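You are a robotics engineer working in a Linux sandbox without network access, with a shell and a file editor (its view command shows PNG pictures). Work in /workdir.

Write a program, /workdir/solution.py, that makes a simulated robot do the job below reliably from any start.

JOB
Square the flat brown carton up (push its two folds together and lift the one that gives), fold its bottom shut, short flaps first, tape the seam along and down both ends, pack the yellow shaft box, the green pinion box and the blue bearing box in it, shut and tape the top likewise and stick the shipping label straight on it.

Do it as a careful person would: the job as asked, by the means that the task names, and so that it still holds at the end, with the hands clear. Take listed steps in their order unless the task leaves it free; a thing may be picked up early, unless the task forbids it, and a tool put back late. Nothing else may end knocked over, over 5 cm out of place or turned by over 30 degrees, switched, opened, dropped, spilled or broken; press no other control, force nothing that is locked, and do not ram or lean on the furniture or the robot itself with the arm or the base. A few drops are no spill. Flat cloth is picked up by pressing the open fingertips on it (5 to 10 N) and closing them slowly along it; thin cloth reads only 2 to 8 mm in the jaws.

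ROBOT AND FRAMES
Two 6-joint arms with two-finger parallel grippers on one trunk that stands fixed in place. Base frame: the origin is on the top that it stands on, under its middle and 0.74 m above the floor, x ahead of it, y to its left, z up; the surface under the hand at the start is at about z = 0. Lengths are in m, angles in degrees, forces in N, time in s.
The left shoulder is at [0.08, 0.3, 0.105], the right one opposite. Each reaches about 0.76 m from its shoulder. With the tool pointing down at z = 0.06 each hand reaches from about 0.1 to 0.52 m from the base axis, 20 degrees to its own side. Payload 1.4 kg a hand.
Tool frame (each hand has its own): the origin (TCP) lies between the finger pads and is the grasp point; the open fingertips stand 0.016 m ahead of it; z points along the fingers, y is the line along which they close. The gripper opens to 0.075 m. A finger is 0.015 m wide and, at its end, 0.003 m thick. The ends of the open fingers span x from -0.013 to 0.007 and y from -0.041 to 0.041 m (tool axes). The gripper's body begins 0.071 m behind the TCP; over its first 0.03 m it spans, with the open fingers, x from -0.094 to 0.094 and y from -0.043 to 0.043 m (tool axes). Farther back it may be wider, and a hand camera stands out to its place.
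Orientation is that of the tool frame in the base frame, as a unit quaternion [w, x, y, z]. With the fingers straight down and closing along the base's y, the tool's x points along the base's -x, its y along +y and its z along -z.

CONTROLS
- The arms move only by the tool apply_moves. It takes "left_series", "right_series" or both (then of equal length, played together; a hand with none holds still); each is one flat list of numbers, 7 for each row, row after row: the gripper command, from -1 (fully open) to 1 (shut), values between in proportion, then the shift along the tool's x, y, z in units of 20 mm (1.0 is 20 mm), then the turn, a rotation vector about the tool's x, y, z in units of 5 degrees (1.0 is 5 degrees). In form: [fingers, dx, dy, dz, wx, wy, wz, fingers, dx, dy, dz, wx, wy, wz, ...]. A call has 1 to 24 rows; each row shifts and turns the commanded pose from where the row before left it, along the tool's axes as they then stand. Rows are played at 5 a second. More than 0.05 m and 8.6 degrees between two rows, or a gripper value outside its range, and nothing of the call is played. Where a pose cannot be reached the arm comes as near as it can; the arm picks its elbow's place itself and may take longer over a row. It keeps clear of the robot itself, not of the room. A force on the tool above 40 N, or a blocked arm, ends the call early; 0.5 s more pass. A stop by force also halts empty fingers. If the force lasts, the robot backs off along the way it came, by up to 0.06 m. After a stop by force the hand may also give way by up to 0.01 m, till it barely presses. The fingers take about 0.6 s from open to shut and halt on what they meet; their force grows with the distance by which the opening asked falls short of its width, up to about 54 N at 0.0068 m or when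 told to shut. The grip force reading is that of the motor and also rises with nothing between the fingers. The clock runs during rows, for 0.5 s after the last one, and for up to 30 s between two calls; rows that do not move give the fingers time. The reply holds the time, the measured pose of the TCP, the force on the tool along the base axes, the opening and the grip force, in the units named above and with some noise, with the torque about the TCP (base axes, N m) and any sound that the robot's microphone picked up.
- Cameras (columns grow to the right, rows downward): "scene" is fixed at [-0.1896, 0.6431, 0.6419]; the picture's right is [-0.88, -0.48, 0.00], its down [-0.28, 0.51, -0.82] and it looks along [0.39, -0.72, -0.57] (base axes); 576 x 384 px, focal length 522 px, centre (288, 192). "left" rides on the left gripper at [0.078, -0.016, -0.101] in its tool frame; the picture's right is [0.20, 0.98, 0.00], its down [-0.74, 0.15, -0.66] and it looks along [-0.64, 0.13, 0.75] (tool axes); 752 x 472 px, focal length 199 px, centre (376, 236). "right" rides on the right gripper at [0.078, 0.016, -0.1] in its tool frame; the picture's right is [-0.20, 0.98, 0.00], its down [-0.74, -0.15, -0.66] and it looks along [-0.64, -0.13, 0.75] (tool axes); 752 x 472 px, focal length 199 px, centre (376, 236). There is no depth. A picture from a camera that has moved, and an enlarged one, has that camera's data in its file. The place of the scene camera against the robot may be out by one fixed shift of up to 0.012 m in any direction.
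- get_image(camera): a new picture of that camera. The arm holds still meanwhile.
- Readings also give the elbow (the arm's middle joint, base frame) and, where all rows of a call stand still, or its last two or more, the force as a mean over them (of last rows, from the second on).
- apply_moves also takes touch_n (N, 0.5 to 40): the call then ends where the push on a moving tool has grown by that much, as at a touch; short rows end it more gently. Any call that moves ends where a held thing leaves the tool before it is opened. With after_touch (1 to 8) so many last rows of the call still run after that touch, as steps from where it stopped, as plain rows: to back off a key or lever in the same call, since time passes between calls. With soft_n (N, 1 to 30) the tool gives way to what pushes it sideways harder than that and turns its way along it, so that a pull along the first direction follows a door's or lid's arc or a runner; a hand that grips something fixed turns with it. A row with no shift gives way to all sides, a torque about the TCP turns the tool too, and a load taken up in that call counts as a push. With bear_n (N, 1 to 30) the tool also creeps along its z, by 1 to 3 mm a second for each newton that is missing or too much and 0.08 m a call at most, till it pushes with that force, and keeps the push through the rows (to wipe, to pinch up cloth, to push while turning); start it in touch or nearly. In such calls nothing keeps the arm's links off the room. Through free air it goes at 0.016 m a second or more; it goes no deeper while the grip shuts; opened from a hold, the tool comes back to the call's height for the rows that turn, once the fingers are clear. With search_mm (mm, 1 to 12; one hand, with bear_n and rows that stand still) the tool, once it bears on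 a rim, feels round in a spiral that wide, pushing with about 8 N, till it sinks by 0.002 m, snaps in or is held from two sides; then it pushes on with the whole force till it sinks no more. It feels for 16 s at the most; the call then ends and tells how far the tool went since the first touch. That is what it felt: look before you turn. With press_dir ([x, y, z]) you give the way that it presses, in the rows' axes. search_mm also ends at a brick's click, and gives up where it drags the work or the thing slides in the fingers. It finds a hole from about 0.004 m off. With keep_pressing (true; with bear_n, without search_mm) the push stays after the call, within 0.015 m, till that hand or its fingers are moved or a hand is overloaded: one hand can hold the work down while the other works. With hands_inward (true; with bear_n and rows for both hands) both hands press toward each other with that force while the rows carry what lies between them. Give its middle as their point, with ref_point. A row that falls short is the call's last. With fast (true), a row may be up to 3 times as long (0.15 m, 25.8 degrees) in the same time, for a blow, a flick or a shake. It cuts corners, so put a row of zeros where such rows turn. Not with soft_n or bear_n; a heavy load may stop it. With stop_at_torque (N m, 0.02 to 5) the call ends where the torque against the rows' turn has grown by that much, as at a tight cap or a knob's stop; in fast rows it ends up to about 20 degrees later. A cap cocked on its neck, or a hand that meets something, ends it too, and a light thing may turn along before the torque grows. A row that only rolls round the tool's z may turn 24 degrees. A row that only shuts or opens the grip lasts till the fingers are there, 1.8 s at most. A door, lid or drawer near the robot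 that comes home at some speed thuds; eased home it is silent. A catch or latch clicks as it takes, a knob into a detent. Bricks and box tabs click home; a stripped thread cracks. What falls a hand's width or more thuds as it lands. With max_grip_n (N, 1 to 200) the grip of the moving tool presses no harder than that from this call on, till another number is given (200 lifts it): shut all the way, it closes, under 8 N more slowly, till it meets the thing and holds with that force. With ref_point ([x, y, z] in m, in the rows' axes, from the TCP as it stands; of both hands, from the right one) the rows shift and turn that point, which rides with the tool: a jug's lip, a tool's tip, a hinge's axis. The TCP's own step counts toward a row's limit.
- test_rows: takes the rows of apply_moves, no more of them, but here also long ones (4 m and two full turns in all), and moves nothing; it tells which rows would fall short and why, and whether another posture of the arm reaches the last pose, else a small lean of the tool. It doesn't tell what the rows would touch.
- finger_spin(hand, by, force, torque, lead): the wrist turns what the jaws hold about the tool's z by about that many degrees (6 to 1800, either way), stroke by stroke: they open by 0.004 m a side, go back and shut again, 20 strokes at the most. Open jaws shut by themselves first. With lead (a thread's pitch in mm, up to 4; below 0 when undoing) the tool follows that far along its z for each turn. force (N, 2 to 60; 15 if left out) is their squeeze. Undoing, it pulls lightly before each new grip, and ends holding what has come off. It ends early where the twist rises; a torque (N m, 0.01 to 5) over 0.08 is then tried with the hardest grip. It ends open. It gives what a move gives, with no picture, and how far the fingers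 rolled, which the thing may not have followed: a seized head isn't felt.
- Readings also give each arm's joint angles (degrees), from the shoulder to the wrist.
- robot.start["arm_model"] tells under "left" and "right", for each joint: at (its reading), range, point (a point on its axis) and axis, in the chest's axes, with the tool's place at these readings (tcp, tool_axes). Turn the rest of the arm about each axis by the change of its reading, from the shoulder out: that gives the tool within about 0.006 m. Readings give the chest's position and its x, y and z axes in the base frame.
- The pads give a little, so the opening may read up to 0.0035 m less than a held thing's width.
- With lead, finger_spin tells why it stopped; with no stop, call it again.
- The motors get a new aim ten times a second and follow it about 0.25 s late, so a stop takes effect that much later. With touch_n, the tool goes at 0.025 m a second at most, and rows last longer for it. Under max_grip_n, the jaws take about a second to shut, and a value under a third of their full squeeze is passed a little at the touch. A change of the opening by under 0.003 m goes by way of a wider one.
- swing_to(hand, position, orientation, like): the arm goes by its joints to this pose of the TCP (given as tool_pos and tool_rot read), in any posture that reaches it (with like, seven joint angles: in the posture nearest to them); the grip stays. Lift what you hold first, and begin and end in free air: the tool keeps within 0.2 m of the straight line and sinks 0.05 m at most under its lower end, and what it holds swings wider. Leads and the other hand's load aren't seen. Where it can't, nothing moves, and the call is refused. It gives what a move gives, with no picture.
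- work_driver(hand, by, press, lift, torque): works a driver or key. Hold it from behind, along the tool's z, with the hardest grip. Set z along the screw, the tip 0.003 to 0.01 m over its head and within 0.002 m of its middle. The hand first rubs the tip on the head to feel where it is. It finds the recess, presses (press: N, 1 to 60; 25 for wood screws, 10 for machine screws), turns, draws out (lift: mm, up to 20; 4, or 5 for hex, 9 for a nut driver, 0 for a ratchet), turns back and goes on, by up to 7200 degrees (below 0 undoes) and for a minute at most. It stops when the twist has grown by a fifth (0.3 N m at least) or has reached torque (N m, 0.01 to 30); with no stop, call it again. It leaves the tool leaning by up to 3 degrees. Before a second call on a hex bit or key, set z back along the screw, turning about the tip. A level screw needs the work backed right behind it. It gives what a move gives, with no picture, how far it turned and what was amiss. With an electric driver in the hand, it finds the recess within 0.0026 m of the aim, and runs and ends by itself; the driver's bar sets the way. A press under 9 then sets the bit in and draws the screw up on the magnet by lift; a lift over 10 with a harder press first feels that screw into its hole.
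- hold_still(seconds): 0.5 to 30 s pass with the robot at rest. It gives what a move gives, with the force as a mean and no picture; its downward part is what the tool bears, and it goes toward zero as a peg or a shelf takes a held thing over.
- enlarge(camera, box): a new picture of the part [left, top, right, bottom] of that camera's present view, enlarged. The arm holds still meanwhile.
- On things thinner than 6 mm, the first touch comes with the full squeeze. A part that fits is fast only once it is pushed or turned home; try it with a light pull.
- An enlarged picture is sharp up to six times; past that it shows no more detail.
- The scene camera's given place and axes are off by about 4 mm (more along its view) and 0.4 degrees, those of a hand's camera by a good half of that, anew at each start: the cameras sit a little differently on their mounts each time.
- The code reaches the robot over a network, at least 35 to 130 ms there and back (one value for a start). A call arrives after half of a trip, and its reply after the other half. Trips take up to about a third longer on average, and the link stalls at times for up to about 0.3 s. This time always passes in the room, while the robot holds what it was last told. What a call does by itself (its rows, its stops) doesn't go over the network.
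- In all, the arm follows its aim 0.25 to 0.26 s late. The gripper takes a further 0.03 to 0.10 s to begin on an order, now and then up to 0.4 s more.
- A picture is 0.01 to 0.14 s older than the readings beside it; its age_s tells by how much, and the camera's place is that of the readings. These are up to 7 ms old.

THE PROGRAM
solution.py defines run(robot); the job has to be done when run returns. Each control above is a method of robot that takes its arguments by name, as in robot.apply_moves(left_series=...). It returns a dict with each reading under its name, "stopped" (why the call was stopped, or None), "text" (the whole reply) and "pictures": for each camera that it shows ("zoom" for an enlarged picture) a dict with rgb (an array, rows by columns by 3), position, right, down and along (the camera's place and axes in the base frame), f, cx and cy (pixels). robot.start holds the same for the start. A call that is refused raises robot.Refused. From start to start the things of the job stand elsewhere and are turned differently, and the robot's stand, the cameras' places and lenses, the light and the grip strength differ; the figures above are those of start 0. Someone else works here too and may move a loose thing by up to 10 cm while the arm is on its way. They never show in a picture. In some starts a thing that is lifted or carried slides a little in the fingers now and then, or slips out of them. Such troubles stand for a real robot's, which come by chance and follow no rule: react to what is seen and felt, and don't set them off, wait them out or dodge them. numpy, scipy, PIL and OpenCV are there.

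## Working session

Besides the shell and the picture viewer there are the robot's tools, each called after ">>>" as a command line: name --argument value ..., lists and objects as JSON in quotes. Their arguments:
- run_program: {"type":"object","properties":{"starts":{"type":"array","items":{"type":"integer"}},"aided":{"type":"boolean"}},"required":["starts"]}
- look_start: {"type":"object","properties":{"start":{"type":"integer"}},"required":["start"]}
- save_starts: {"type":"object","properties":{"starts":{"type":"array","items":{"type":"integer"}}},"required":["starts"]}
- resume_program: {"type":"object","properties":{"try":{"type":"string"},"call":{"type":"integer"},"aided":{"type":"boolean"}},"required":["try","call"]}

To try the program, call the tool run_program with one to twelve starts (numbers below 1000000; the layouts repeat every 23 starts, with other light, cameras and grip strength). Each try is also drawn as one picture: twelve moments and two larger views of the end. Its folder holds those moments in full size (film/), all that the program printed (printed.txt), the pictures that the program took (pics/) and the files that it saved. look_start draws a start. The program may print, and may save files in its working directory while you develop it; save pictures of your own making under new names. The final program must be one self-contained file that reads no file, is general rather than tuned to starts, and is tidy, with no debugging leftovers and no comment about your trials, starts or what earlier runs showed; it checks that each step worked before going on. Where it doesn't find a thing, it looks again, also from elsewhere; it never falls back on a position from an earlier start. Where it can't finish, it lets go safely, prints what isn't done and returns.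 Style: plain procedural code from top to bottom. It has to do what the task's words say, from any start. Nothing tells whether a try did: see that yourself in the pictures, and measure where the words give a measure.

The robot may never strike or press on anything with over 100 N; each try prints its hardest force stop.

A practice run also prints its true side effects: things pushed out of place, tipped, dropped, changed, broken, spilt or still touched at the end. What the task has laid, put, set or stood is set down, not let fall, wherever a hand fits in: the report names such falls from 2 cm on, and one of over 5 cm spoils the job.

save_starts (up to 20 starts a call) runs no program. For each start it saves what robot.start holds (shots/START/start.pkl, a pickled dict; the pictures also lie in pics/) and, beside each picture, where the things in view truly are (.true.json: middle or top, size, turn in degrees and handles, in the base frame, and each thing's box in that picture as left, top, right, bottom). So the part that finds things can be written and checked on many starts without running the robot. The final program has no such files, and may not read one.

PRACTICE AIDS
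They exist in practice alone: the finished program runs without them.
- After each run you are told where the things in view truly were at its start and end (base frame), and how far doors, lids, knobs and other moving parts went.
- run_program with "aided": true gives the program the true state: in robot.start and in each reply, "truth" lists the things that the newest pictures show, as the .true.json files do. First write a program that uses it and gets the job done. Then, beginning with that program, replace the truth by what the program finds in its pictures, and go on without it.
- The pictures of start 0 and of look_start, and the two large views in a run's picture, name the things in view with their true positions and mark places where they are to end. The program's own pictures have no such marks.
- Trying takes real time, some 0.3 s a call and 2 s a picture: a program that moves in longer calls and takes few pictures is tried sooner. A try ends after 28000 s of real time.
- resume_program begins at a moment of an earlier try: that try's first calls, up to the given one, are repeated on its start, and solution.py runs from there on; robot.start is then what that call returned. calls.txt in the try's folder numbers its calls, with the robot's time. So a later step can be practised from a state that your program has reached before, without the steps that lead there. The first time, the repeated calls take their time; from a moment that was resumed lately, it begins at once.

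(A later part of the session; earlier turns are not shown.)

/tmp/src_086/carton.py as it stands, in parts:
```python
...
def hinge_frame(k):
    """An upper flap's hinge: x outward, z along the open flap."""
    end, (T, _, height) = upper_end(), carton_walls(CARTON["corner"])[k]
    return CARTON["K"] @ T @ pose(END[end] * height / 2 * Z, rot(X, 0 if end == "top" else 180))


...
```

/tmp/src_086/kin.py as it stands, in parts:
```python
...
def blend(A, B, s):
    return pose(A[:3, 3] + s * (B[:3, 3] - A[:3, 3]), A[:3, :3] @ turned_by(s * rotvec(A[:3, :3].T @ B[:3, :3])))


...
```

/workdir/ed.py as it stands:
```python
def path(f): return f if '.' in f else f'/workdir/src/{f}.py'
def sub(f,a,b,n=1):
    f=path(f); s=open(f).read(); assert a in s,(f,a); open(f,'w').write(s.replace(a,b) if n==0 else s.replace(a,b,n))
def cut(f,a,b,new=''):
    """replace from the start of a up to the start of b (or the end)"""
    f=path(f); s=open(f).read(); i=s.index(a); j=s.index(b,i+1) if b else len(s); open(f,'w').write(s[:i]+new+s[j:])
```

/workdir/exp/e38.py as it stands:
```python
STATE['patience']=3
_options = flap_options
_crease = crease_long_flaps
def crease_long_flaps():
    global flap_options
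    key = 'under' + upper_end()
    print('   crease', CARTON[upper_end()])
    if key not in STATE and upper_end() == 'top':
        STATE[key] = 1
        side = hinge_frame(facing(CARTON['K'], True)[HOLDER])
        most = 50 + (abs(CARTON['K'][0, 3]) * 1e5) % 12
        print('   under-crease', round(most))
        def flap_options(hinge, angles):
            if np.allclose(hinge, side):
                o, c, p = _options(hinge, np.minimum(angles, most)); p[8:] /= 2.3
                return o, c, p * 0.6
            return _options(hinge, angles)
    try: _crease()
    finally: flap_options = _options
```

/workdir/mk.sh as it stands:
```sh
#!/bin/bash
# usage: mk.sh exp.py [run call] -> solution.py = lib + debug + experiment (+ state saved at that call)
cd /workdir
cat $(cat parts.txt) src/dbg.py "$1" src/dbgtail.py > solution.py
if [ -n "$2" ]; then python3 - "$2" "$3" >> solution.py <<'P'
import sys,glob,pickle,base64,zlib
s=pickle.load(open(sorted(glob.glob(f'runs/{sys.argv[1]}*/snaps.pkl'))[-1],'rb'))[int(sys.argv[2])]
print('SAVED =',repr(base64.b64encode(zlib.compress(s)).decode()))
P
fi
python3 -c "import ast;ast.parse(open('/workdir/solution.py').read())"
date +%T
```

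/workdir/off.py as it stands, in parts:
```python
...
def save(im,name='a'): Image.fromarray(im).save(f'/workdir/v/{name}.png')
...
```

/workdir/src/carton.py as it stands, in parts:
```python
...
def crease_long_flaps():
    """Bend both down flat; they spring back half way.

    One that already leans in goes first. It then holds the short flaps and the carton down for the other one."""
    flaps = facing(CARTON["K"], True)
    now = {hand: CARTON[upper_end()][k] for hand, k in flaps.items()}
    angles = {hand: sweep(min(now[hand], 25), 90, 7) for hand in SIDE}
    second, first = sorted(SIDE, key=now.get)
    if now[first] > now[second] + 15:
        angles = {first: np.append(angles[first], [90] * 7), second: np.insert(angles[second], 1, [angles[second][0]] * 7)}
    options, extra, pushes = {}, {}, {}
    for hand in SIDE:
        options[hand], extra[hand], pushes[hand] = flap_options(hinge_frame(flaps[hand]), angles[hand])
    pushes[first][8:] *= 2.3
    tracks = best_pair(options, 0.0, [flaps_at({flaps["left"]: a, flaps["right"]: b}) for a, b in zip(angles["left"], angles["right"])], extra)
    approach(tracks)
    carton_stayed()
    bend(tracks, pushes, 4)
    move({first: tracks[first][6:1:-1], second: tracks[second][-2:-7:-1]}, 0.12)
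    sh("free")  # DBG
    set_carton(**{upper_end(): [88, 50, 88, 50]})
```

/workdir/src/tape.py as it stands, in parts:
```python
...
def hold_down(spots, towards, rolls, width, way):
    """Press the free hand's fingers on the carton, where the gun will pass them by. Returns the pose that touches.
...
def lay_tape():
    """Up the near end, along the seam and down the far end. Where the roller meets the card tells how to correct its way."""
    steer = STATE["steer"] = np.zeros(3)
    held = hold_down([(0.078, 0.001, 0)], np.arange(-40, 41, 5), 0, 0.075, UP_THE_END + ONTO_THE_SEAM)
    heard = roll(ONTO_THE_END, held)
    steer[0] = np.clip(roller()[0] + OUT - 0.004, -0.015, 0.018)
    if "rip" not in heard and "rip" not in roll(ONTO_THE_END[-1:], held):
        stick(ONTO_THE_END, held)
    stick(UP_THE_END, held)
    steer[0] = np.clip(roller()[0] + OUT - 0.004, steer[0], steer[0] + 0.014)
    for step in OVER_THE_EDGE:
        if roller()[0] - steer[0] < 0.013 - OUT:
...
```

```bash
cd /workdir && cp final_088.py solution.py; tail -14 runs/089_start259/printed.txt | cut -c1-200; tail -12 runs/089_start269/printed.txt | cut -c1-200; grep -n "gunlog" -A8 src/dbg.py | head -30; cat exp/e34.py exp/e35.py exp/e37.py
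```

```text
100:def gunlog(step):
101-    h=TAPER; S=seam_frame(); G=inv(S)@tool(h)@inv(STATE['gun hold']); t=truth().get('red tape gun'); c=true_carton()
102-    print(re.sub(r' +',' ',f"#{STATE['robot'].n} d{((G[:3,3]-(step[0],0,step[1]))*1000).round()} a{np.degrees(np.arctan2(-G[2,0],-G[0,0])):.0f} err{t and (1000*(at(inv(S),t['centre'])-at(G,(-.1415,.0505,0)))).round()} K{(at(inv(S),c['K'][:3,3])[:2]*1000).round()} {wrap(bearing(c['K'][:3,0])-bearing(S[:3,0]),180):.0f} {STATE['reply'].get('heard','')}".replace('. ',' ').replace('.]',']').replace('[ ','[')))
103-PICS = []
104-_take = take
105-def take(camera, box=None):
106-    p = _take(camera, box); r = STATE['reply']
107-    c = true_carton() if STATE.get('truth') else {}
108-    PICS.append(dict({k: v for k, v in p.items() if np.size(v) < 50}, n=getattr(STATE['robot'], 'n', 0), tag=STATE.get('tag'), box=box, truth=truth(), carton=pickle.loads(pickle.dumps(c)),
def run(robot):
    tape_seam()
def run(robot):
    h='left'
    P=forward(h,np.array([0,-28,135,-20,27,12.]))[0]
    print(P[:3,3])
    try: travel(h,P)
    except Trouble as e: print(e)
    def attempt_(name,poses,**o):
        rows=[]; prev=TOLD[h]
        for A in poses:
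            T=command(h,A); rows+=row(h,prev,T); prev=T
        try: r=note(robot.apply_moves(left_series=rows,**o))
        except robot.Refused as e: return 'refused '+str(e)[:100]
        why=r['stopped']
        if why: set_aim(h,aim_after_stop(h,[AIM[h]]+poses,why))
        else: set_aim(h,poses[-1])
        return ('X'+why[15:17]+why[-60:-45] if why else '')+f" {1000*gap(prev,reading(h,r))[0]:.0f} F{np.linalg.norm(r['left_ft_force']):.1f}"
    def line(A,B,n): return [blend(A,B,(i+1)/n) for i in range(n)]
    def trial(name,tail=0,**o):
        print(name,*[attempt_(name,line(AIM[h],shifted(P,dz*Z),6)+[shifted(P,dz*Z)]*tail,**o) for dz in (0.03,0,0.03,0)],sep=' |') if 0 else print(name,' |'.join([attempt_(name,line(AIM[h],shifted(P,dz*Z),6)+[shifted(P,dz*Z)]*tail,**o) for dz in (0.03,0,0.03,0)]))
    trial('fast',fast=True)
    trial('tail',3,fast=True)
    trial('touch fast',fast=True,touch_n=30)
    trial('touch',touch_n=30)
    trial('torque',fast=True,stop_at_torque=5)
    trial('soft',soft_n=30)
    trial('plain')
    for dz in (0.03,0,0.03,0):
        T=command(h,shifted(P,dz*Z)); x,y,z,w=Rotation.from_matrix(T[:3,:3]).as_quat()
        r=note(robot.swing_to(hand=h,position=T[:3,3].tolist(),orientation=[w,x,y,z])); print('swing',r['stopped'],gap(T,reading(h,r)))
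def run(robot):
    connect(robot); note(robot.start); true_world()
    t=SEEN['leaflet']; L=pose(t['centre'],rot(Z,t['yaw']+90)); L[2,3]=0   # x away from the robot
    h='left'; GRIP[h]=0.0
    front=lambda z,d=0: at(L,(-0.0965+z*0.505+d,0.15,z))
    R=pointing(-35,35,0)
    travel(h,placing(front(0.06,-0.05),R)); sh('before',[h],False)
    for d in (-0.01,0.0,0.01,0.02,0.03):
        print(go(h,placing(front(0.06,d),R),0.03)); sh(f'd{d}',[h],False); take('scene'); print(SEEN['leaflet'])
    go(h,placing(front(0.06,-0.05),R))
```

```bash
cd /workdir && ls runs/089_start259; cat lg.sh; for s in 259 269; do tail -8 runs/089_start$s/log* | cut -c1-200; done; grep -h "holder" runs/089_start*/log*
```

```text
calls.txt
film
film.png
log.txt
pics
pics.pkl
printed.txt
rec.pkl
snaps.pkl
solution.py
#!/bin/bash
# lg.sh RUN_startN [from] [to] : short log
f=$(ls -d /workdir/runs/$1* | head -1); [ -d /workdir/runs/$1 ] && f=/workdir/runs/$1
sed -n "/${2:-.}/,/${3:-NOTHING}/p" $f/log.txt | sed -E 's/ ([lr])\[[^]]*\] e\[/ \1[/g; s/ F\[[^]]*\]//g; s/s\/[0-9]+\]/]/; s/ [bt]\[(-?[0-4]\??,?){4}\]//g; s/0\.([0-9])/.\1/g; s/^ +/ /' | grep -v "^ option\|^ track" | cut -c1-${W:-130}
    heard = roll(ONTO_THE_END, held)
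  File "solution.py", line 2045, in roll
    gunlog(step)  # DBG
  File "solution.py", line 2570, in gunlog
    print(re.sub(r' +',' ',f"#{STATE['robot'].n} d{((G[:3,3]-(step[0],0,step[1]))*1000).round()} a{np.degrees(np.arctan2(-G[2,0],-G[0,0])):.0f} err{t and (1000*(at(inv(S),t['centre'])-at(G,(-.1415,.05
KeyError: 'K'

== call 234: end
    heard = roll(ONTO_THE_END, held)
  File "solution.py", line 2045, in roll
    gunlog(step)  # DBG
  File "solution.py", line 2570, in gunlog
    print(re.sub(r' +',' ',f"#{STATE['robot'].n} d{((G[:3,3]-(step[0],0,step[1]))*1000).round()} a{np.degrees(np.arctan2(-G[2,0],-G[0,0])):.0f} err{t and (1000*(at(inv(S),t['centre'])-at(G,(-.1415,.05
KeyError: 'K'

== call 247: end
   holder [-11.  -4.  -2.]
   holder [-3.  1. -1.]
   holder [-1.  2. -1.]
   holder [-10.  -3.  -2.]
   holder [-6. -2. -2.]
   holder [-3.  1. -1.]
   holder [-10.   6.  -1.]
   holder [-4. -1. -1.]
   holder [-4.  4.  5.]
   holder [-2.  4. -0.]
   holder [-3. -5. -4.]
   holder [-6.  0. -1.]
```

```bash
cd /workdir && W=170 ./lg.sh 089_start269 "stand it bottom up" | head -40; tail -12 runs/089_start269/calls.txt | cut -c1-150; ls runs/089_start269/pics/*.png | tail -8; sed -n 1,200p off.py | grep -n "^def " 
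```

```text
== call 190: stand it bottom up
 pair 1592 836 cost .63 .46 room .030
[314] bent: l[4 -20 16] 5d r[8 23 21] 7d
[316] free: l[0 0 1] 1d r[-2 -2 2] 0d
 carton .87 c87 [ .253 -.002  .137] 91
 carton .93 c87 [ .253 -.002  .137] 92
== call 202: flaps
 pair 1277 10 cost 1.31 .61 room .170
[333] squeeze: l[7 8 0] 3d r[-10 -27 -8] 7d
[335] half: l[18 13 -4] 6d r[-19 -32 -16] 9d
[338] carried: l[31 8 -2] 8d r[-19 -15 -4] 6d
 carton .92 c87 [ .251 -.007  .137] 27
 carton .93 c87 [ .251 -.007  .137] 24
[349] brought:
 crease [88, 0, 88, 0]
 pair 1221 871 cost .11 .29 room .038
[367] bent: l[7 -13 30] 7d r[7 9 32] 7d
[368] free: l[-1 -1 1] 0d r[-2 -1 3] 1d
 carton .92 c87 [ .251 -.013  .137] 25
 carton .93 c87 [ .251 -.013  .137] 25
== call 227: flaps
== call 227: fold the bottom shut
 saw tape gun left [.199 .492] .90
 hub 64 3001 2663 1759
[413] hold: r[34 39 60] 18d
 holder [-3. -5. -4.]
 File "solution.py", line 2149, in with_gun
 action()
 File "solution.py", line 2111, in lay_tape
 heard = roll(ONTO_THE_END, held)
 File "solution.py", line 2045, in roll
 gunlog(step)  # DBG
 File "solution.py", line 2570, in gunlog
 print(re.sub(r' +',' ',f"#{STATE['robot'].n} d{((G[:3,3]-(step[0],0,step[1]))*1000).round()} a{np.degrees(np.arctan2(-G[2,0],-G[0,0])):.0f} err{t and (1000*(at(inv(S),t[
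KeyError: 'K'

== call 247: end
236 389.2 s get_image
237 395.1 s apply_moves
238 399.4 s apply_moves
239 403.2 s apply_moves
240 404.3 s hold_still
241 404.4 s get_image
242 405.7 s apply_moves
243 408.1 s apply_moves
244 408.3 s get_image
245 411.4 s apply_moves
246 412.6 s apply_moves
247 413.7 s apply_moves
runs/089_start269/pics/255_left.png
runs/089_start269/pics/256_right.png
runs/089_start269/pics/257_scene.png
runs/089_start269/pics/260_left.png
runs/089_start269/pics/264_left.png
runs/089_start269/pics/266_scene.png
runs/089_start269/pics/271_left.png
runs/089_start269/pics/274_scene.png
6:def load(path):
9:def tp(p, head=0, tilt=0, roll=0):
11:def save(im,name='a'): Image.fromarray(im).save(f'/workdir/v/{name}.png')
13:def fake(ql=None,qr=None):
20:def cam(eye,look=(0.22,0,0.12),f=700,W=480,H=400):
22:def render(c,balls,blocks):
35:def body(hand,T,w=0.0,load=np.zeros((0,4))):
37:def tr(s):
42:def restore(run,n):
49:def recs(run,t0,t1,hand=None):
52:def pics(run, rgb=True):
60:def mosaic(ims,cols,W,name='a'):
66:def session(run):
72:def again(P):
77:def ready(s):
85:def shots(run):
95:def recal(P):
98:def masked(p):
100:def jac(hand,T,point):
103:def forces(run,n,t0,t1):
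112:def unfolded(p,gain=1.3):
118:def final_run(run):
```

View /workdir/runs/089_start269/film.png

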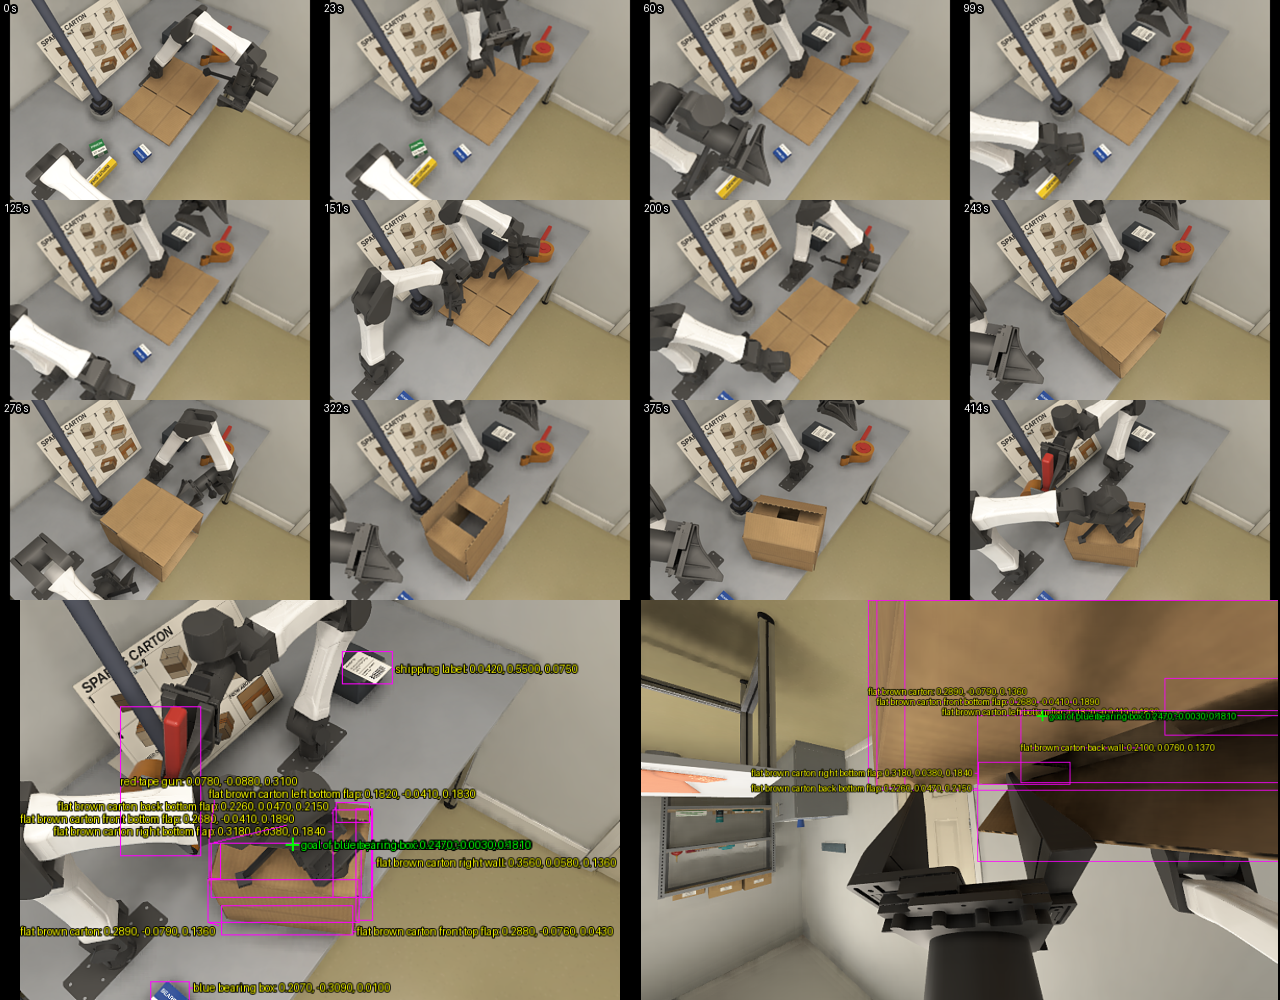

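```bash
cd /workdir && cat astride.py; sed -n 42,66p off.py; cat src/pictures.py
```

```text
exec(open('/workdir/off.py').read())
import re
for pat in sys.argv[1:]:
  A=[]
  for d in sorted(glob.glob(f'runs/{pat}_*')):
    L=open(d+'/log.txt').read().splitlines(); R=pickle.load(open(d+'/rec.pkl','rb'))
    before=None
    for i,l in enumerate(L):
        f=re.search(r'K\[(.*?)\] yaw(\S+) up([+-])z.* b\[(.*?)\] t\[(.*?)\]',l)
        if not f: continue
        st=([float(x) for x in f[1].split()],wrap(float(f[2]),180),[float(x.strip('?')) for x in (f[4] if f[3]=='-' else f[5]).split(',')[1::2]])
        if before and ' hold: ' in l and 'w0.00' not in l:
            t=int(re.match(r'\[(\d+)s',l)[1]); S=flat_pose(*before[0][:2],before[1],before[0][2]+0.053)
            rs=[r for r in R if r[0]=='right' and t-12<r[1]<t+0.6 and abs(at(inv(S),at(r[2],TIP))[2]-0.075)<0.02]
            if rs:
                r=rs[-1]; aim=at(inv(S),at(r[2],TIP)); p=at(inv(S),at(r[3],TIP)); bf=at(inv(S),at(r[3],[(0.005,0.04,0.016),(0.005,-0.04,0.016)]))
                mv=at(inv(S),st[0])
                A.append([*(1000*(p-aim)),*(1000*bf[0]),*(1000*bf[1]),*before[2],1000*mv[0],1000*mv[1],*st[2]])
                if min(st[2])<88 or abs(mv[1])>0.005 or pat=='082': print(d[5:],f[3],re.search(r'option right (\d+)',L[i-1]+L[i-2]+L[i-3])[1],np.round(A[-1]).astype(int))
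        before=st
  A=np.array(A)
  for k,n in enumerate('lagx lagy lagz bx by bz fx fy fz f1 f3 mvx mvy'.split()): print('  ',n,np.percentile(A[:,k],[0,5,25,50,75,95,100]).round(0))
def restore(run,n):
    S=pickle.load(open(sorted(glob.glob(f'/workdir/runs/{run}*/snaps.pkl'))[-1],'rb')); v=pickle.loads(S[n]); fake()
    for k,x in v.items():
        if k!='n' and k in globals(): globals()[k].update(x)
    r=STATE['reply']
    for h in SIDE:
        T=as_read(h,AIM[h]); x,y,z,w=Rotation.from_matrix(T[:3,:3]).as_quat(); r[h+'_tool_pos']=T[:3,3]; r[h+'_tool_rot']=[w,x,y,z]; r[h+'_width']=GRIP[h]
def recs(run,t0,t1,hand=None):
    for h,c,A,T,F,M,why in pickle.load(open(sorted(glob.glob(f'/workdir/runs/{run}*/rec.pkl'))[-1],'rb')):
        if t0<=c<=t1 and hand in (None,h): print(h[0],round(c),A[:3,3].round(3),inverse(h,A)[0].round().astype(int),round(inverse(h,A)[1]),(inverse(h,T)[0]-inverse(h,A)[0]).round().astype(int),np.round(F).astype(int),(why or '')[:30])
def pics(run, rgb=True):
    d=sorted(glob.glob(f'/workdir/runs/{run}'))[-1]; P=pickle.load(open(d+'/pics.pkl','rb'))
    fs=sorted(glob.glob(d+'/pics/*.png'),key=lambda f:int(os.path.basename(f).split('_')[0]))[-len(P):]
    for p,f in zip(P,fs):
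        j=json.load(open(f[:-3]+'json')); assert np.allclose(j['position'],p['position'],atol=1e-3) and abs(j['f']-p['f'])<1,(f,p['n'])
        p['file']=f
        if rgb: p['rgb']=np.array(Image.open(f).convert('RGB'))
    return P
def mosaic(ims,cols,W,name='a'):
    H=W*2//3; S=Image.new('RGB',(cols*W,H*((len(ims)+cols-1)//cols)))
    for k,im in enumerate(ims):
        im=Image.fromarray(im); s=min(W/im.width,H/im.height); S.paste(im.resize((int(im.width*s),int(im.height*s)),Image.LANCZOS),(k%cols*W,k//cols*H))
    S.save(f'/workdir/v/{name}.png')
class Rb: pass
def session(run):


# ---------------------------------------------------------------- pictures

CAMERA_ERROR = {camera: pose() for camera in ("left", "right", "scene")}


def given_pose(picture):
    R = np.column_stack([picture["right"], picture["down"], picture["along"]])
    return pose(picture["position"], Rotation.from_matrix(R).as_matrix())


def camera_pose(picture):
    """Where the camera truly was, as far as that is known by now."""
    camera, T = picture["camera"], given_pose(picture)
    if camera in SIDE:
        T = as_true(camera, T @ inv(EYE[camera])) @ EYE[camera]
    return T @ CAMERA_ERROR[camera]


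def project(picture, points):
    p = at(inv(picture["pose"]), points)
    return p[..., :2] / np.maximum(p[..., 2:], 1e-3) * picture["f"] + (picture["cx"] - 0.5, picture["cy"] - 0.5)


def rays(picture, pixels):
    xy = (np.asarray(pixels, float) - (picture["cx"] - 0.5, picture["cy"] - 0.5)) / picture["f"]
    return np.concatenate([xy, np.ones_like(xy[..., :1])], -1) @ picture["pose"][:3, :3].T


def on_level(picture, pixels, height):
    d, eye = rays(picture, pixels), picture["pose"][:3, 3]
    return eye + d * ((height - eye[2]) / np.minimum(d[..., 2:], -1e-3))


def covered(picture, balls):
    """The pixels on which some balls show."""
    mask = np.zeros(picture["rgb"].shape[:2], np.uint8)
    balls = balls[at(inv(picture["pose"]), balls[:, :3])[:, 2] > 1.2 * balls[:, 3]]
    rims = frame(balls[:, :3] - picture["pose"][:3, 3], picture["pose"][:3, 1]) @ heading(np.arange(0, 360, 30)).T
    for ball, rim in zip(balls, rims):
        cv2.fillConvexPoly(mask, np.int32(np.clip(project(picture, ball[:3] + ball[3] * rim.T), -9000, 9000)), 1)
    return mask > 0


def take(camera, box=None):
    """A new picture, with the camera's true pose and the pixels that the robot itself may hide."""
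    robot = STATE["robot"]
    if camera in SIDE and not STATE["still"]:
        pause(0.5)
    if box is None:
        reply = robot.get_image(camera=camera)
    else:
        reply = robot.enlarge(camera=camera, box=[int(round(v)) for v in box])
    if "truth" in reply: STATE["truth"] = reply["truth"]; SEEN.update(truth())  # DBG
    return prepared(dict(reply["pictures"][camera if box is None else "zoom"], camera=camera))


def prepared(picture):
    camera = picture["camera"]
    picture["pose"] = camera_pose(picture)
    parts = [body_now(hand) + (0, 0, 0, 0.005 if hand == camera else 0.012) for hand in SIDE]
    picture["robot"] = covered(picture, np.vstack(parts + [foot_balls(hand) for hand in SIDE] + [MAST]))
    return picture


def scene_near(place, size):
    """The scene camera's picture, enlarged round a place."""
    whole = STATE["scene"]
    centre = np.array([whole["cx"], whole["cy"]])
    half = centre * min(1.0, size / 2 * whole["f"] / whole["cy"] / np.linalg.norm(whole["pose"][:3, 3] - place))
    middle = np.clip(project(whole, place), half, 2 * centre - half)
    return take("scene", [*(middle - half), *(middle + half)])


def overview():
    """Pictures of the work place from both hands at rest."""
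    for hand in SIDE:
        travel(hand, rest_pose(hand))
    return [take(hand) for hand in SIDE]


def look(hand, eye, target):
    """Take a hand's camera near a place and picture a target from there, clear of the fingers."""
    toward, tilt, roll, k = grid(np.arange(0, 360, 20), np.arange(0, 91, 15), np.arange(-120, 121, 30), range(5))
    easy = arm_base(hand) + 0.2 * heading(bearing(target - arm_base(hand))) + 0.22 * Z
    eyes = eye + np.outer((0, 0.15, 0.35, 0.6, 1), easy - eye)[k]
    options = placing(eyes, pointing(toward, tilt, roll), EYE[hand][:3, 3])
    seen = np.einsum("nji,nj->ni", (options @ EYE[hand])[:, :3, :3], unit(target - eyes))
    extra = 6 * (1 - seen @ unit((0, -0.42, 1))) + 0.3 * k
    travel(hand, best_option(hand, options[extra < 2, None], GRIP[hand], None, [body_now(OTHER[hand])], extra[extra < 2], ())[0])
    return take(hand)
```

```bash
cd /workdir && sed -n 150,215p src/see.py; grep -n "def score" -B32 -A16 src/fit.py
```

```text
        return np.median((steps / counts)[range(len(y)), columns])

    ahead, yaw = max(zip(*grid(np.arange(nearest, 0.7, 0.004), range(-20, 21))), key=agreement)
    print("   edge", round(ahead, 3), yaw, round(agreement((ahead, yaw)), 3))  # DBG
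    return flat_pose(ahead, 0, yaw)


def nearer_hand(place):
    return "left" if place[1] > 0 else "right"


def survey():
    """Learn the errors of the arms and the cameras, and where everything is. Behind the leaflet the table meets the wall."""
    WORLD["room"] = [block(pose((-0.3, 0, 0.13)), (0.42, 2, 0.27))]
    pictures, marks = look_round()
    mark("calibrated")  # DBG
    STATE["scene"] = take("scene")
    learn_tints(pictures + [STATE["scene"]])
    find_leaflet(pictures, marks)
    STATE["edge"] = table_edge(pictures, PLACE[LEAFLET][0, 3] + 0.1 if LEAFLET in PLACE else 0.26)
    if LEAFLET in PLACE:
        WORLD["room"].append(block(STATE["edge"] @ pose(0.08 * X), (0.2, 3, 3)))
    if not spot_in(GUN, pictures, np.zeros(3), 0.9):
        raise Trouble("the tape gun is nowhere to be seen")
    gun = PLACE[GUN][:3, 3]
    STATE["packer"] = OTHER[nearer_hand(gun)]
    for name, hand, near in [(LABEL, nearer_hand(gun), gun)] + [(name, STATE["packer"], 0.2 * X) for name in BOXES]:
        if not spot_in(name, pictures, near, 0.4):
            search(name, hand, near)
    find_flat_carton(pictures)
    STATE.update(pusher=nearer_hand(CARTON["K"][:3, 0]), homes=dict(PLACE))


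# ---------------------------------------------------------------- finding the carton

def carton_shape(**changes):
    labels = [block(changes.get("K", CARTON["K"]) @ T, LABEL_SIZE) for T in STATE["labels"]]
    return shape_of(carton_at(**changes), BROWN) + shape_of(labels, BROWN | WHITE | DARK)


def carton_views(pictures, middle, radius):
    """Views of a place, less what the other things may hide and what may be overexposed card."""
    views = [view_of(p, middle, radius) for p in pictures]
    for view in views:
        free = painted(view, shape_of(things("carton", "room"), wider=0.008)) == 0
        free &= (view["rgb"][..., 0] < 248) | (view["colours"] & (BROWN | WHITE) > 0)
        view.update(seen=view["seen"] * free, colours=view["colours"] * free)
    return views


def match_carton(views, reach, K, corner):
    """The pose and the corner angle, near those given, at which the carton's outline fits best, and how well it does."""
    loose = not any(CARTON["bottom"][k] > 60 for k in (0, 2))

    def state(change):
        angle = np.clip(corner + change[3], *((2, 135) if loose else (87, 92)))
        return {"K": on_table(moved(K, change), corner=angle), "corner": angle}

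    def merit(change):
        return score(views, carton_shape(**state(change)))

    guesses = np.random.default_rng(0).uniform(-1, 1, (int(3000 * reach), 4)) * (reach, reach, 600 * reach, 400 * reach)
    found = state(climb(merit, [np.zeros(4), *guesses], (0.012, 0.012, 5, 5)))
    return likeness(views, carton_shape(**found), BROWN), found


58-
59-
60-def painted(view, shape):
61-    canvas = np.zeros_like(view["seen"])
62-    for hull, (_, colour) in zip(hulls(view, shape), shape):
63-        cv2.fillConvexPoly(canvas, hull, colour, shift=4)
64-    return canvas
65-
66-
67-def edges(view):
68-    """Above 0 where a view shows an edge, and below 0 where it is even without being overexposed."""
69-    blur = 0.6 + 0.6 / view["sharp"]
70-    light = cv2.GaussianBlur(np.log(np.float32(view["rgb"]) + 20), (0, 0), blur)
71-    step = np.hypot(*np.gradient(light, axis=(0, 1))).max(-1) * blur
72-    return (np.tanh(step / 0.09) - 0.45 * (view["rgb"].min(-1) < 245)) * (view["seen"] > 0)
73-
74-
75-def along_edges(view, shape):
76-    canvas = np.zeros_like(view["seen"])
77-    for hull in hulls(view, shape):
78-        cv2.fillConvexPoly(canvas, hull, 0, shift=4)
79-        cv2.polylines(canvas, [hull], True, 1, shift=4)
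80-    return view["sharp"] * view["edges"][canvas > 0].sum()
81-
82-
83-def tally(views, shape):
84-    """How many of a shape's pixels show its colour, how many show anything, and how many it has."""
85-    canvases = [painted(view, shape) for view in views]
86-    return sum(view["sharp"] * np.array([cv2.countNonZero(part) for part in (canvas & view["colours"], canvas & view["seen"], canvas)])
87-               for view, canvas in zip(views, canvases))
88-
89-
90:def score(views, shape):
91-    return tally(views, shape) @ (2, -1, 0)
92-
93-
94-def likeness(views, shape, colour):
95-    """From 0 to 1: how well a shape covers what the views show of a colour, and nothing else."""
96-    right, seen, whole = tally(views, shape)
97-    left_over = sum(view["sharp"] * np.count_nonzero((view["colours"] & colour) * (painted(view, shape) == 0)) for view in views)
98-    return right / max(seen + 0.7 * left_over, 0.25 * whole, 1)
99-
100-
101-def climb(merit, guesses, spread, rounds=14):
102-    """The values near the best of some guesses that have the most merit."""
103-    random, spread = np.random.default_rng(0), np.diag(np.asarray(spread, float))
104-    best = np.asarray(max(guesses, key=merit), float)
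105-    for _ in range(rounds):
106-        steps = random.normal(size=(4 + 3 * len(best), len(best))) @ spread.T
```

```bash
cd /workdir && cmp solution.py final_088.py && echo "solution = final_088"; for r in 079 080 083 084; do echo $r; python astride.py $r 2>&1 | grep -v "lagx\|lagz\|bx\|bz\|fx\|fz\|mvx" | cut -c1-170; done
```

```text
solution = final_088
079
   lagy [-8. -5. -3. -2. -0.  1.  2.]
   by [22. 23. 25. 27. 28. 31. 32.]
   fy [-44. -43. -41. -39. -37. -35. -32.]
   f1 [46. 46. 48. 52. 52. 53. 53.]
   f3 [46. 47. 48. 50. 52. 52. 52.]
   mvy [-4. -2. -1.  0.  0.  1.  1.]
080
080_start139 - 162 [ -1   0   3  65  30  66 111 -35  66  50  44   0   2  64  62]
080_start145 - 162 [ -3  -2   4  60  26  68 106 -39  67  50  48  -6  -7  87  90]
080_start156 - 162 [ -4  -3   3  59  28  66 107 -37  66  48  47  -8  -4  79  89]
080_start156 - 162 [ -1  -3   0  62  26  63 108 -39  63  48  51  -8  -6  79  90]
080_start156 - 161 [ -3  -1   0  60  28  64 106 -37  64  44  53  -7  -7  78  90]
   lagy [-6. -5. -4. -2.  0.  3.  5.]
   by [22. 23. 26. 27. 29. 31. 33.]
   fy [-44. -42. -39. -38. -36. -34. -32.]
   f1 [44. 45. 48. 50. 52. 53. 53.]
   f3 [44. 47. 49. 51. 52. 52. 53.]
   mvy [-7. -7. -1. -0.  0.  1.  2.]
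083
083_start175 - 183 [ -3  -3   5  43  23  69  94 -38  68  46  49   0  -1  87  87]
083_start203 - 183 [  1  -6   3  50  23  67 100 -39  66  49  46  -1  -4  86  84]
083_start203 + 183 [ -1  -7   2  46  24  66  98 -37  66  52  48   0  -1  88  87]
083_start211 - 183 [ -4   2   5  48  31  69  98 -31  68  48  50   0  -7  90  89]
   lagy [-7. -6. -2. -1.  1.  3.  3.]
   by [22. 23. 24. 27. 30. 31. 32.]
   fy [-39. -38. -37. -34. -32. -30. -29.]
   f1 [46. 47. 48. 52. 52. 53. 53.]
   f3 [46. 47. 49. 51. 52. 52. 52.]
   mvy [-7. -4. -3. -1.  0.  0.  0.]
084
084_start217 - 183 [  0  -1   0  51  28  65 103 -33  63  48  46  -2  -2  88  86]
084_start218 + 183 [  0  -3   9  47  23  73  99 -38  73  52  51   0  -1  87  89]
084_start223 - 183 [  0   0   2  49  25  65 100 -36  65  46  49   0  -2  86  87]
084_start230 + 183 [  1  -1   7  54  26  71 106 -35  72  52  53   1  -1  88  87]
   lagy [-5. -4. -1. -0.  2.  6.  6.]
   by [23. 23. 25. 28. 30. 32. 33.]
   fy [-40. -38. -36. -34. -31. -28. -28.]
   f1 [46. 47. 50. 52. 52. 53. 90.]
   f3 [46. 47. 50. 52. 52. 53. 90.]
   mvy [-5. -4. -2. -1.  0.  0.  0.]
```

```bash
cd /workdir && for s in 259 260 261 262 263 264 265 266 267 268 269 270; do echo -n "$s "; W=170 ./lg.sh 089_start$s "crease" | grep "carton" | tail -2 | tr '\n' ' '; echo; done; python - <<'E'
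from PIL import Image
import glob, numpy as np
fs=sorted(glob.glob('runs/089_start269/film/*'))[-2:]
a,b=[Image.open(f).convert('RGB').crop((180,170,420,370)).resize((600,500),Image.LANCZOS) for f in fs]
S=Image.new('RGB',(1200,500)); S.paste(b,(0,0)); S.paste(Image.blend(a,b,0.5),(600,0)); S.save('v/a.png')
E
```

```text
259  carton .93 c87 [.247 .005 .137] 29  carton .91 c87 [.247 .005 .137] 30 
260  carton .93 c87 [.253 .002 .137] 24  carton .90 c87 [.253 .002 .137] 24 
261  carton .93 c87 [.252 .001 .137] 24  carton .92 c87 [.252 .001 .137] 25 
262  carton .94 c87 [.248 .013 .137] 29  carton .88 c87 [.248 .013 .137] 29 
263  carton .93 c87 [.253 .009 .137] 25  carton .93 c87 [.253 .009 .137] 27 
264  carton .94 c87 [.251 .01  .137] 30  carton .91 c87 [.251 .01  .137] 29 
265  carton .95 c87 [.231 .016 .137] -156  carton .98 c87 [.231 .016 .137] -156 
266  carton .95 c87 [ .258 -.003  .137] 23  carton .90 c87 [ .258 -.003  .137] 24 
267  carton .94 c87 [.247 .012 .137] 30  carton .92 c87 [.247 .012 .137] 29 
268  carton .92 c87 [.25  .006 .137] 28  carton .91 c87 [.25  .006 .137] 27 
269  carton .92 c87 [ .251 -.013  .137] 25  carton .93 c87 [ .251 -.013  .137] 25 
270  carton .94 c87 [.248 .007 .137] 27  carton .91 c87 [.248 .007 .137] 26 
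```

View /workdir/v/a.png

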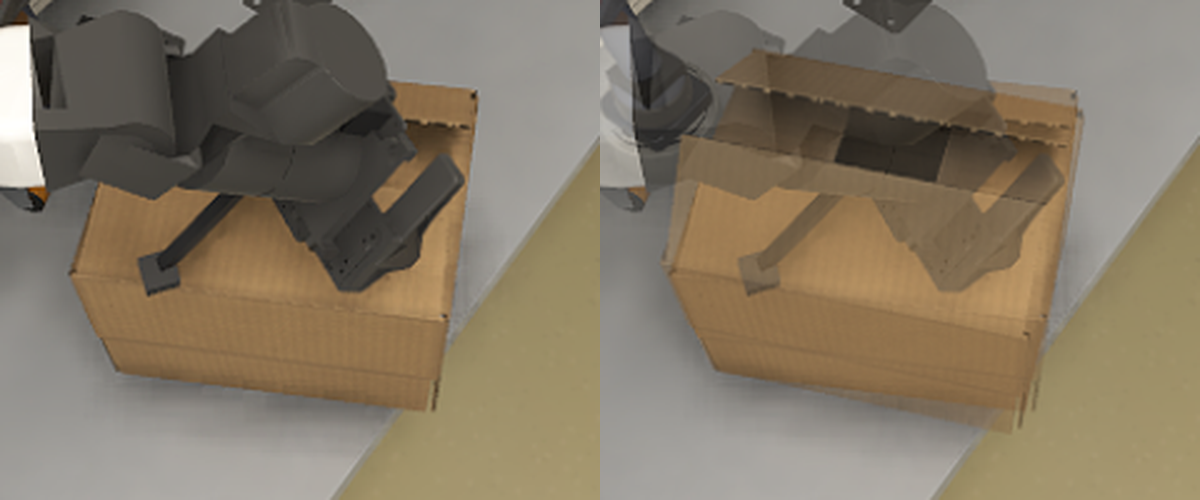

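```bash
cd /workdir && python - <<'E'
exec(open('ed.py').read())
sub('tape','hold_down([(0.078, 0.001, 0)]','hold_down([(0.078, 0.004, 0)]')
sub('carton','''flap_options(hinge_frame(flaps[hand]), angles[hand])
    pushes[first][8:] *= 2.3
''','''flap_options(hinge_frame(flaps[hand]), angles[hand])
        pushes[hand][-1] *= 1.5
    pushes[first][8:-1] *= 2.3
''')
E
./mk.sh exp/e38.py
```

```text
17:28:53
```

>>> run_program --starts '[259,260,261,262,263,264,265,266,267,268,269,270]' --aided true

```text
start 259: the program ran to its end; ended at 881 s after 539 calls; force stops 0; side effects: none; picture: runs/090_start259/film.png
truly, at the start (base frame, m): flat brown carton middle [0.219, 0.107, 0.002], turned 89.0 degrees; yellow shaft box middle [0.152, -0.094, 0.017], turned 153.0 degrees; flat brown carton inside top [0.264, 0.106, 0.089], turned 89.0 degrees; green pinion box middle [0.323, -0.15, 0.015], turned -67.0 degrees; blue bearing box middle [0.321, -0.063, 0.01], turned 118.0 degrees; shipping label middle [0.042, 0.5, 0.075], turned 90.0 degrees; flat brown carton back bottom flap middle [0.315, 0.275, 0.012], turned to 0.0 degrees (shut 90.0, open 0.0); flat brown carton back wall middle [0.222, 0.276, 0.012], turned to 178.0 degrees (shut 90.0, open 0.0); flat brown carton front bottom flap middle [0.313, 0.105, 0.002], turned to 0.0 degrees (shut 90.0, open 0.0); flat brown carton left bottom flap middle [0.309, 0.07, 0.009], turned to 0.0 degrees (shut 90.0, open 0.0); flat brown carton back top flap middle [0.128, 0.278, 0.012], turned to 0.0 degrees (shut 90.0, open 0.0); flat brown carton left wall middle [0.219, 0.071, 0.009], turned to 2.0 degrees (shut 90.0, open 0.0); red tape gun middle [0.23, 0.586, 0.029], turned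 -82.0 degrees; flat brown carton front top flap middle [0.126, 0.108, 0.002], turned to 0.0 degrees (shut 90.0, open 0.0); flat brown carton left top flap middle [0.129, 0.073, 0.009], turned to 0.0 degrees (shut 90.0, open 0.0); label feeder middle [0.009, 0.5, 0.038], turned 90.0 degrees
truly, at the end (base frame, m): flat brown carton middle [0.287, -0.072, 0.052], turned -155.0 degrees; shipping label middle [0.258, -0.033, 0.105], turned -63.0 degrees; flat brown carton back top flap middle [0.228, 0.045, 0.103], turned to 90.0 degrees (shut 90.0, open 0.0); flat brown carton left top flap middle [0.32, 0.038, 0.099], turned to 89.8 degrees (shut 90.0, open 0.0); flat brown carton front top flap middle [0.269, -0.032, 0.103], turned to 90.0 degrees (shut 90.0, open 0.0); flat brown carton back wall middle [0.21, 0.084, 0.052], turned to 91.7 degrees (shut 90.0, open 0.0); flat brown carton right top flap middle [0.176, -0.026, 0.098], turned to 91.5 degrees (shut 90.0, open 0.0); flat brown carton left wall middle [0.359, 0.058, 0.052], turned to 88.3 degrees (shut 90.0, open 0.0)
truly, parts that move: flat brown carton back bottom flap turns from 90 (shut) to 0 (open) degrees: 0 at the start, 0 to 90.3 on the way, 90 at the end; flat brown carton back wall turns from 90 (shut) to 0 (open) degrees: 178 at the start, 45 to 178 on the way, 91.7 at the end; flat brown carton front bottom flap turns from 90 (shut) to 0 (open) degrees: 0 at the start, 0 to 90.3 on the way, 90 at the end; flat brown carton left bottom flap turns from 90 (shut) to 0 (open) degrees: 0 at the start, 0 to 147.9 on the way, 89.8 at the end; flat brown carton back top flap turns from 90 (shut) to 0 (open) degrees: 0 at the start, -0.5 to 90.3 on the way, 90 at the end; flat brown carton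 left wall turns from 90 (shut) to 0 (open) degrees: 2 at the start, 2 to 135 on the way, 88.3 at the end; flat brown carton front top flap turns from 90 (shut) to 0 (open) degrees: 0 at the start, -1.1 to 90.3 on the way, 90 at the end; flat brown carton left top flap turns from 90 (shut) to 0 (open) degrees: 0 at the start, 0 to 127.2 on the way, 89.8 at the end

start 260: the program ran to its end; ended at 939 s after 582 calls; force stops 0; side effects: none; picture: runs/090_start260/film.png
truly, at the start (base frame, m): flat brown carton middle [0.235, 0.205, 0.002], turned 90.0 degrees; yellow shaft box middle [0.212, -0.026, 0.017], turned -76.0 degrees; flat brown carton inside top [0.28, 0.205, 0.089], turned 90.0 degrees; green pinion box middle [0.277, -0.183, 0.015], turned 127.0 degrees; blue bearing box middle [0.177, -0.158, 0.01], turned -85.0 degrees; shipping label middle [0.092, 0.6, 0.075], turned 90.0 degrees; flat brown carton back bottom flap middle [0.329, 0.375, 0.012], turned to 0.0 degrees (shut 90.0, open 0.0); flat brown carton front bottom flap middle [0.329, 0.205, 0.002], turned to 0.0 degrees (shut 90.0, open 0.0); flat brown carton left bottom flap middle [0.325, 0.17, 0.009], turned to 0.0 degrees (shut 90.0, open 0.0); flat brown carton back wall middle [0.235, 0.375, 0.012], turned to 178.0 degrees (shut 90.0, open 0.0); flat brown carton left wall middle [0.235, 0.17, 0.009], turned to 2.0 degrees (shut 90.0, open 0.0); flat brown carton back top flap middle [0.141, 0.375, 0.012], turned to 0.0 degrees (shut 90.0, open 0.0); flat brown carton front top flap middle [0.141, 0.205, 0.002], turned to 0.0 degrees (shut 90.0, open 0.0); flat brown carton left top flap middle [0.145, 0.17, 0.009], turned to 0.0 degrees (shut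 90.0, open 0.0); red tape gun middle [0.28, 0.686, 0.029], turned -82.0 degrees
truly, at the end (base frame, m): flat brown carton middle [0.287, -0.074, 0.052], turned -156.0 degrees; shipping label middle [0.261, -0.038, 0.105], turned -64.0 degrees; flat brown carton front top flap middle [0.269, -0.034, 0.103], turned to 90.2 degrees (shut 90.0, open 0.0); flat brown carton back top flap middle [0.228, 0.043, 0.103], turned to 90.0 degrees (shut 90.0, open 0.0); flat brown carton left top flap middle [0.321, 0.035, 0.099], turned to 89.9 degrees (shut 90.0, open 0.0); flat brown carton right top flap middle [0.176, -0.026, 0.099], turned to 89.9 degrees (shut 90.0, open 0.0); flat brown carton back wall middle [0.21, 0.082, 0.052], turned to 92.1 degrees (shut 90.0, open 0.0); flat brown carton left wall middle [0.36, 0.054, 0.052], turned to 87.9 degrees (shut 90.0, open 0.0)
truly, parts that move: flat brown carton back bottom flap turns from 90 (shut) to 0 (open) degrees: 0 at the start, 0 to 90.3 on the way, 90 at the end; flat brown carton front bottom flap turns from 90 (shut) to 0 (open) degrees: 0 at the start, 0 to 90.3 on the way, 90 at the end; flat brown carton left bottom flap turns from 90 (shut) to 0 (open) degrees: 0 at the start, 0 to 148.3 on the way, 89.7 at the end; flat brown carton back wall turns from 90 (shut) to 0 (open) degrees: 178 at the start, 45 to 178 on the way, 92.1 at the end; flat brown carton left wall turns from 90 (shut) to 0 (open) degrees: 2 at the start, 2 to 135 on the way, 87.9 at the end; flat brown carton back top flap turns from 90 (shut) to 0 (open) degrees: 0 at the start, -1.3 to 90.3 on the way, 90 at the end; flat brown carton front top flap turns from 90 (shut) to 0 (open) degrees: 0 at the start, -0.4 to 90.3 on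 the way, 90.2 at the end; flat brown carton left top flap turns from 90 (shut) to 0 (open) degrees: 0 at the start, 0 to 126.4 on the way, 89.9 at the end

start 261: the program ran to its end; ended at 816 s after 507 calls; force stops 0; side effects: none; picture: runs/090_start261/film.png
truly, at the start (base frame, m): yellow shaft box middle [0.077, -0.152, 0.017], turned -17.0 degrees; flat brown carton inside top [0.28, 0.155, 0.089], turned 90.0 degrees; green pinion box middle [0.214, -0.155, 0.015], turned -161.0 degrees; blue bearing box middle [0.182, -0.001, 0.01], turned -172.0 degrees; shipping label middle [0.092, 0.55, 0.075], turned 90.0 degrees; flat brown carton back bottom flap middle [0.329, 0.325, 0.012], turned to 0.0 degrees (shut 90.0, open 0.0); flat brown carton front bottom flap middle [0.329, 0.155, 0.002], turned to 0.0 degrees (shut 90.0, open 0.0); flat brown carton back wall middle [0.235, 0.325, 0.012], turned to 178.0 degrees (shut 90.0, open 0.0); flat brown carton left bottom flap middle [0.325, 0.12, 0.009], turned to 0.0 degrees (shut 90.0, open 0.0); flat brown carton left wall middle [0.235, 0.12, 0.009], turned to 2.0 degrees (shut 90.0, open 0.0); flat brown carton back top flap middle [0.141, 0.325, 0.012], turned to 0.0 degrees (shut 90.0, open 0.0); flat brown carton front top flap middle [0.141, 0.155, 0.002], turned to 0.0 degrees (shut 90.0, open 0.0); flat brown carton left top flap middle [0.145, 0.12, 0.009], turned to 0.0 degrees (shut 90.0, open 0.0); red tape gun middle [0.28, 0.636, 0.029], turned -82.0 degrees; label feeder middle [0.059, 0.55, 0.038], turned 90.0 degrees
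truly, at the end (base frame, m): flat brown carton middle [0.278, -0.07, 0.052], turned -154.0 degrees; shipping label middle [0.247, -0.033, 0.105], turned -61.0 degrees; flat brown carton left top flap middle [0.31, 0.043, 0.099], turned to 90.0 degrees (shut 90.0, open 0.0); flat brown carton back top flap middle [0.221, 0.047, 0.103], turned to 90.0 degrees (shut 90.0, open 0.0); flat brown carton front top flap middle [0.259, -0.031, 0.103], turned to 90.2 degrees (shut 90.0, open 0.0); flat brown carton right top flap middle [0.17, -0.027, 0.098], turned to 91.3 degrees (shut 90.0, open 0.0); flat brown carton back wall middle [0.202, 0.086, 0.052], turned to 89.8 degrees (shut 90.0, open 0.0); flat brown carton left wall middle [0.349, 0.062, 0.052], turned to 90.2 degrees (shut 90.0, open 0.0)
truly, parts that move: flat brown carton back bottom flap turns from 90 (shut) to 0 (open) degrees: 0 at the start, -1.5 to 90.3 on the way, 90 at the end; flat brown carton front bottom flap turns from 90 (shut) to 0 (open) degrees: 0 at the start, -1.5 to 90.3 on the way, 90.1 at the end; flat brown carton back wall turns from 90 (shut) to 0 (open) degrees: 178 at the start, 45 to 178 on the way, 89.8 at the end; flat brown carton left bottom flap turns from 90 (shut) to 0 (open) degrees: 0 at the start, 0 to 142.5 on the way, 89.8 at the end; flat brown carton left wall turns from 90 (shut) to 0 (open) degrees: 2 at the start, 2 to 135 on the way, 90.2 at the end; flat brown carton back top flap turns from 90 (shut) to 0 (open) degrees: 0 at the start, -1.5 to 90.3 on the way, 90 at the end; flat brown carton front top flap turns from 90 (shut) to 0 (open) degrees: 0 at the start, -1.6 to 90.3 on the way, 90.2 at the end; flat brown carton left top flap turns from 90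 (shut) to 0 (open) degrees: 0 at the start, 0 to 124.4 on the way, 90 at the end

start 262: the program ran to its end; ended at 979 s after 584 calls; force stops 0; side effects: none; picture: runs/090_start262/film.png
truly, at the start (base frame, m): flat brown carton middle [0.235, 0.205, 0.002], turned 90.0 degrees; yellow shaft box middle [0.38, -0.093, 0.017], turned 98.0 degrees; flat brown carton inside top [0.28, 0.205, 0.089], turned 90.0 degrees; green pinion box middle [0.285, -0.07, 0.015], turned 102.0 degrees; blue bearing box middle [0.175, 0.026, 0.01], turned 40.0 degrees; shipping label middle [0.092, 0.6, 0.075], turned 90.0 degrees; flat brown carton back bottom flap middle [0.329, 0.375, 0.012], turned to 0.0 degrees (shut 90.0, open 0.0); flat brown carton front bottom flap middle [0.329, 0.205, 0.002], turned to 0.0 degrees (shut 90.0, open 0.0); flat brown carton left bottom flap middle [0.325, 0.17, 0.009], turned to 0.0 degrees (shut 90.0, open 0.0); flat brown carton back wall middle [0.235, 0.375, 0.012], turned to 178.0 degrees (shut 90.0, open 0.0); flat brown carton left wall middle [0.235, 0.17, 0.009], turned to 2.0 degrees (shut 90.0, open 0.0); flat brown carton back top flap middle [0.141, 0.375, 0.012], turned to 0.0 degrees (shut 90.0, open 0.0); flat brown carton front top flap middle [0.141, 0.205, 0.002], turned to 0.0 degrees (shut 90.0, open 0.0); flat brown carton left top flap middle [0.145, 0.17, 0.009], turned to 0.0 degrees (shut 90.0, open 0.0); red tape gun middle [0.28, 0.686, 0.029], turned -82.0 degrees
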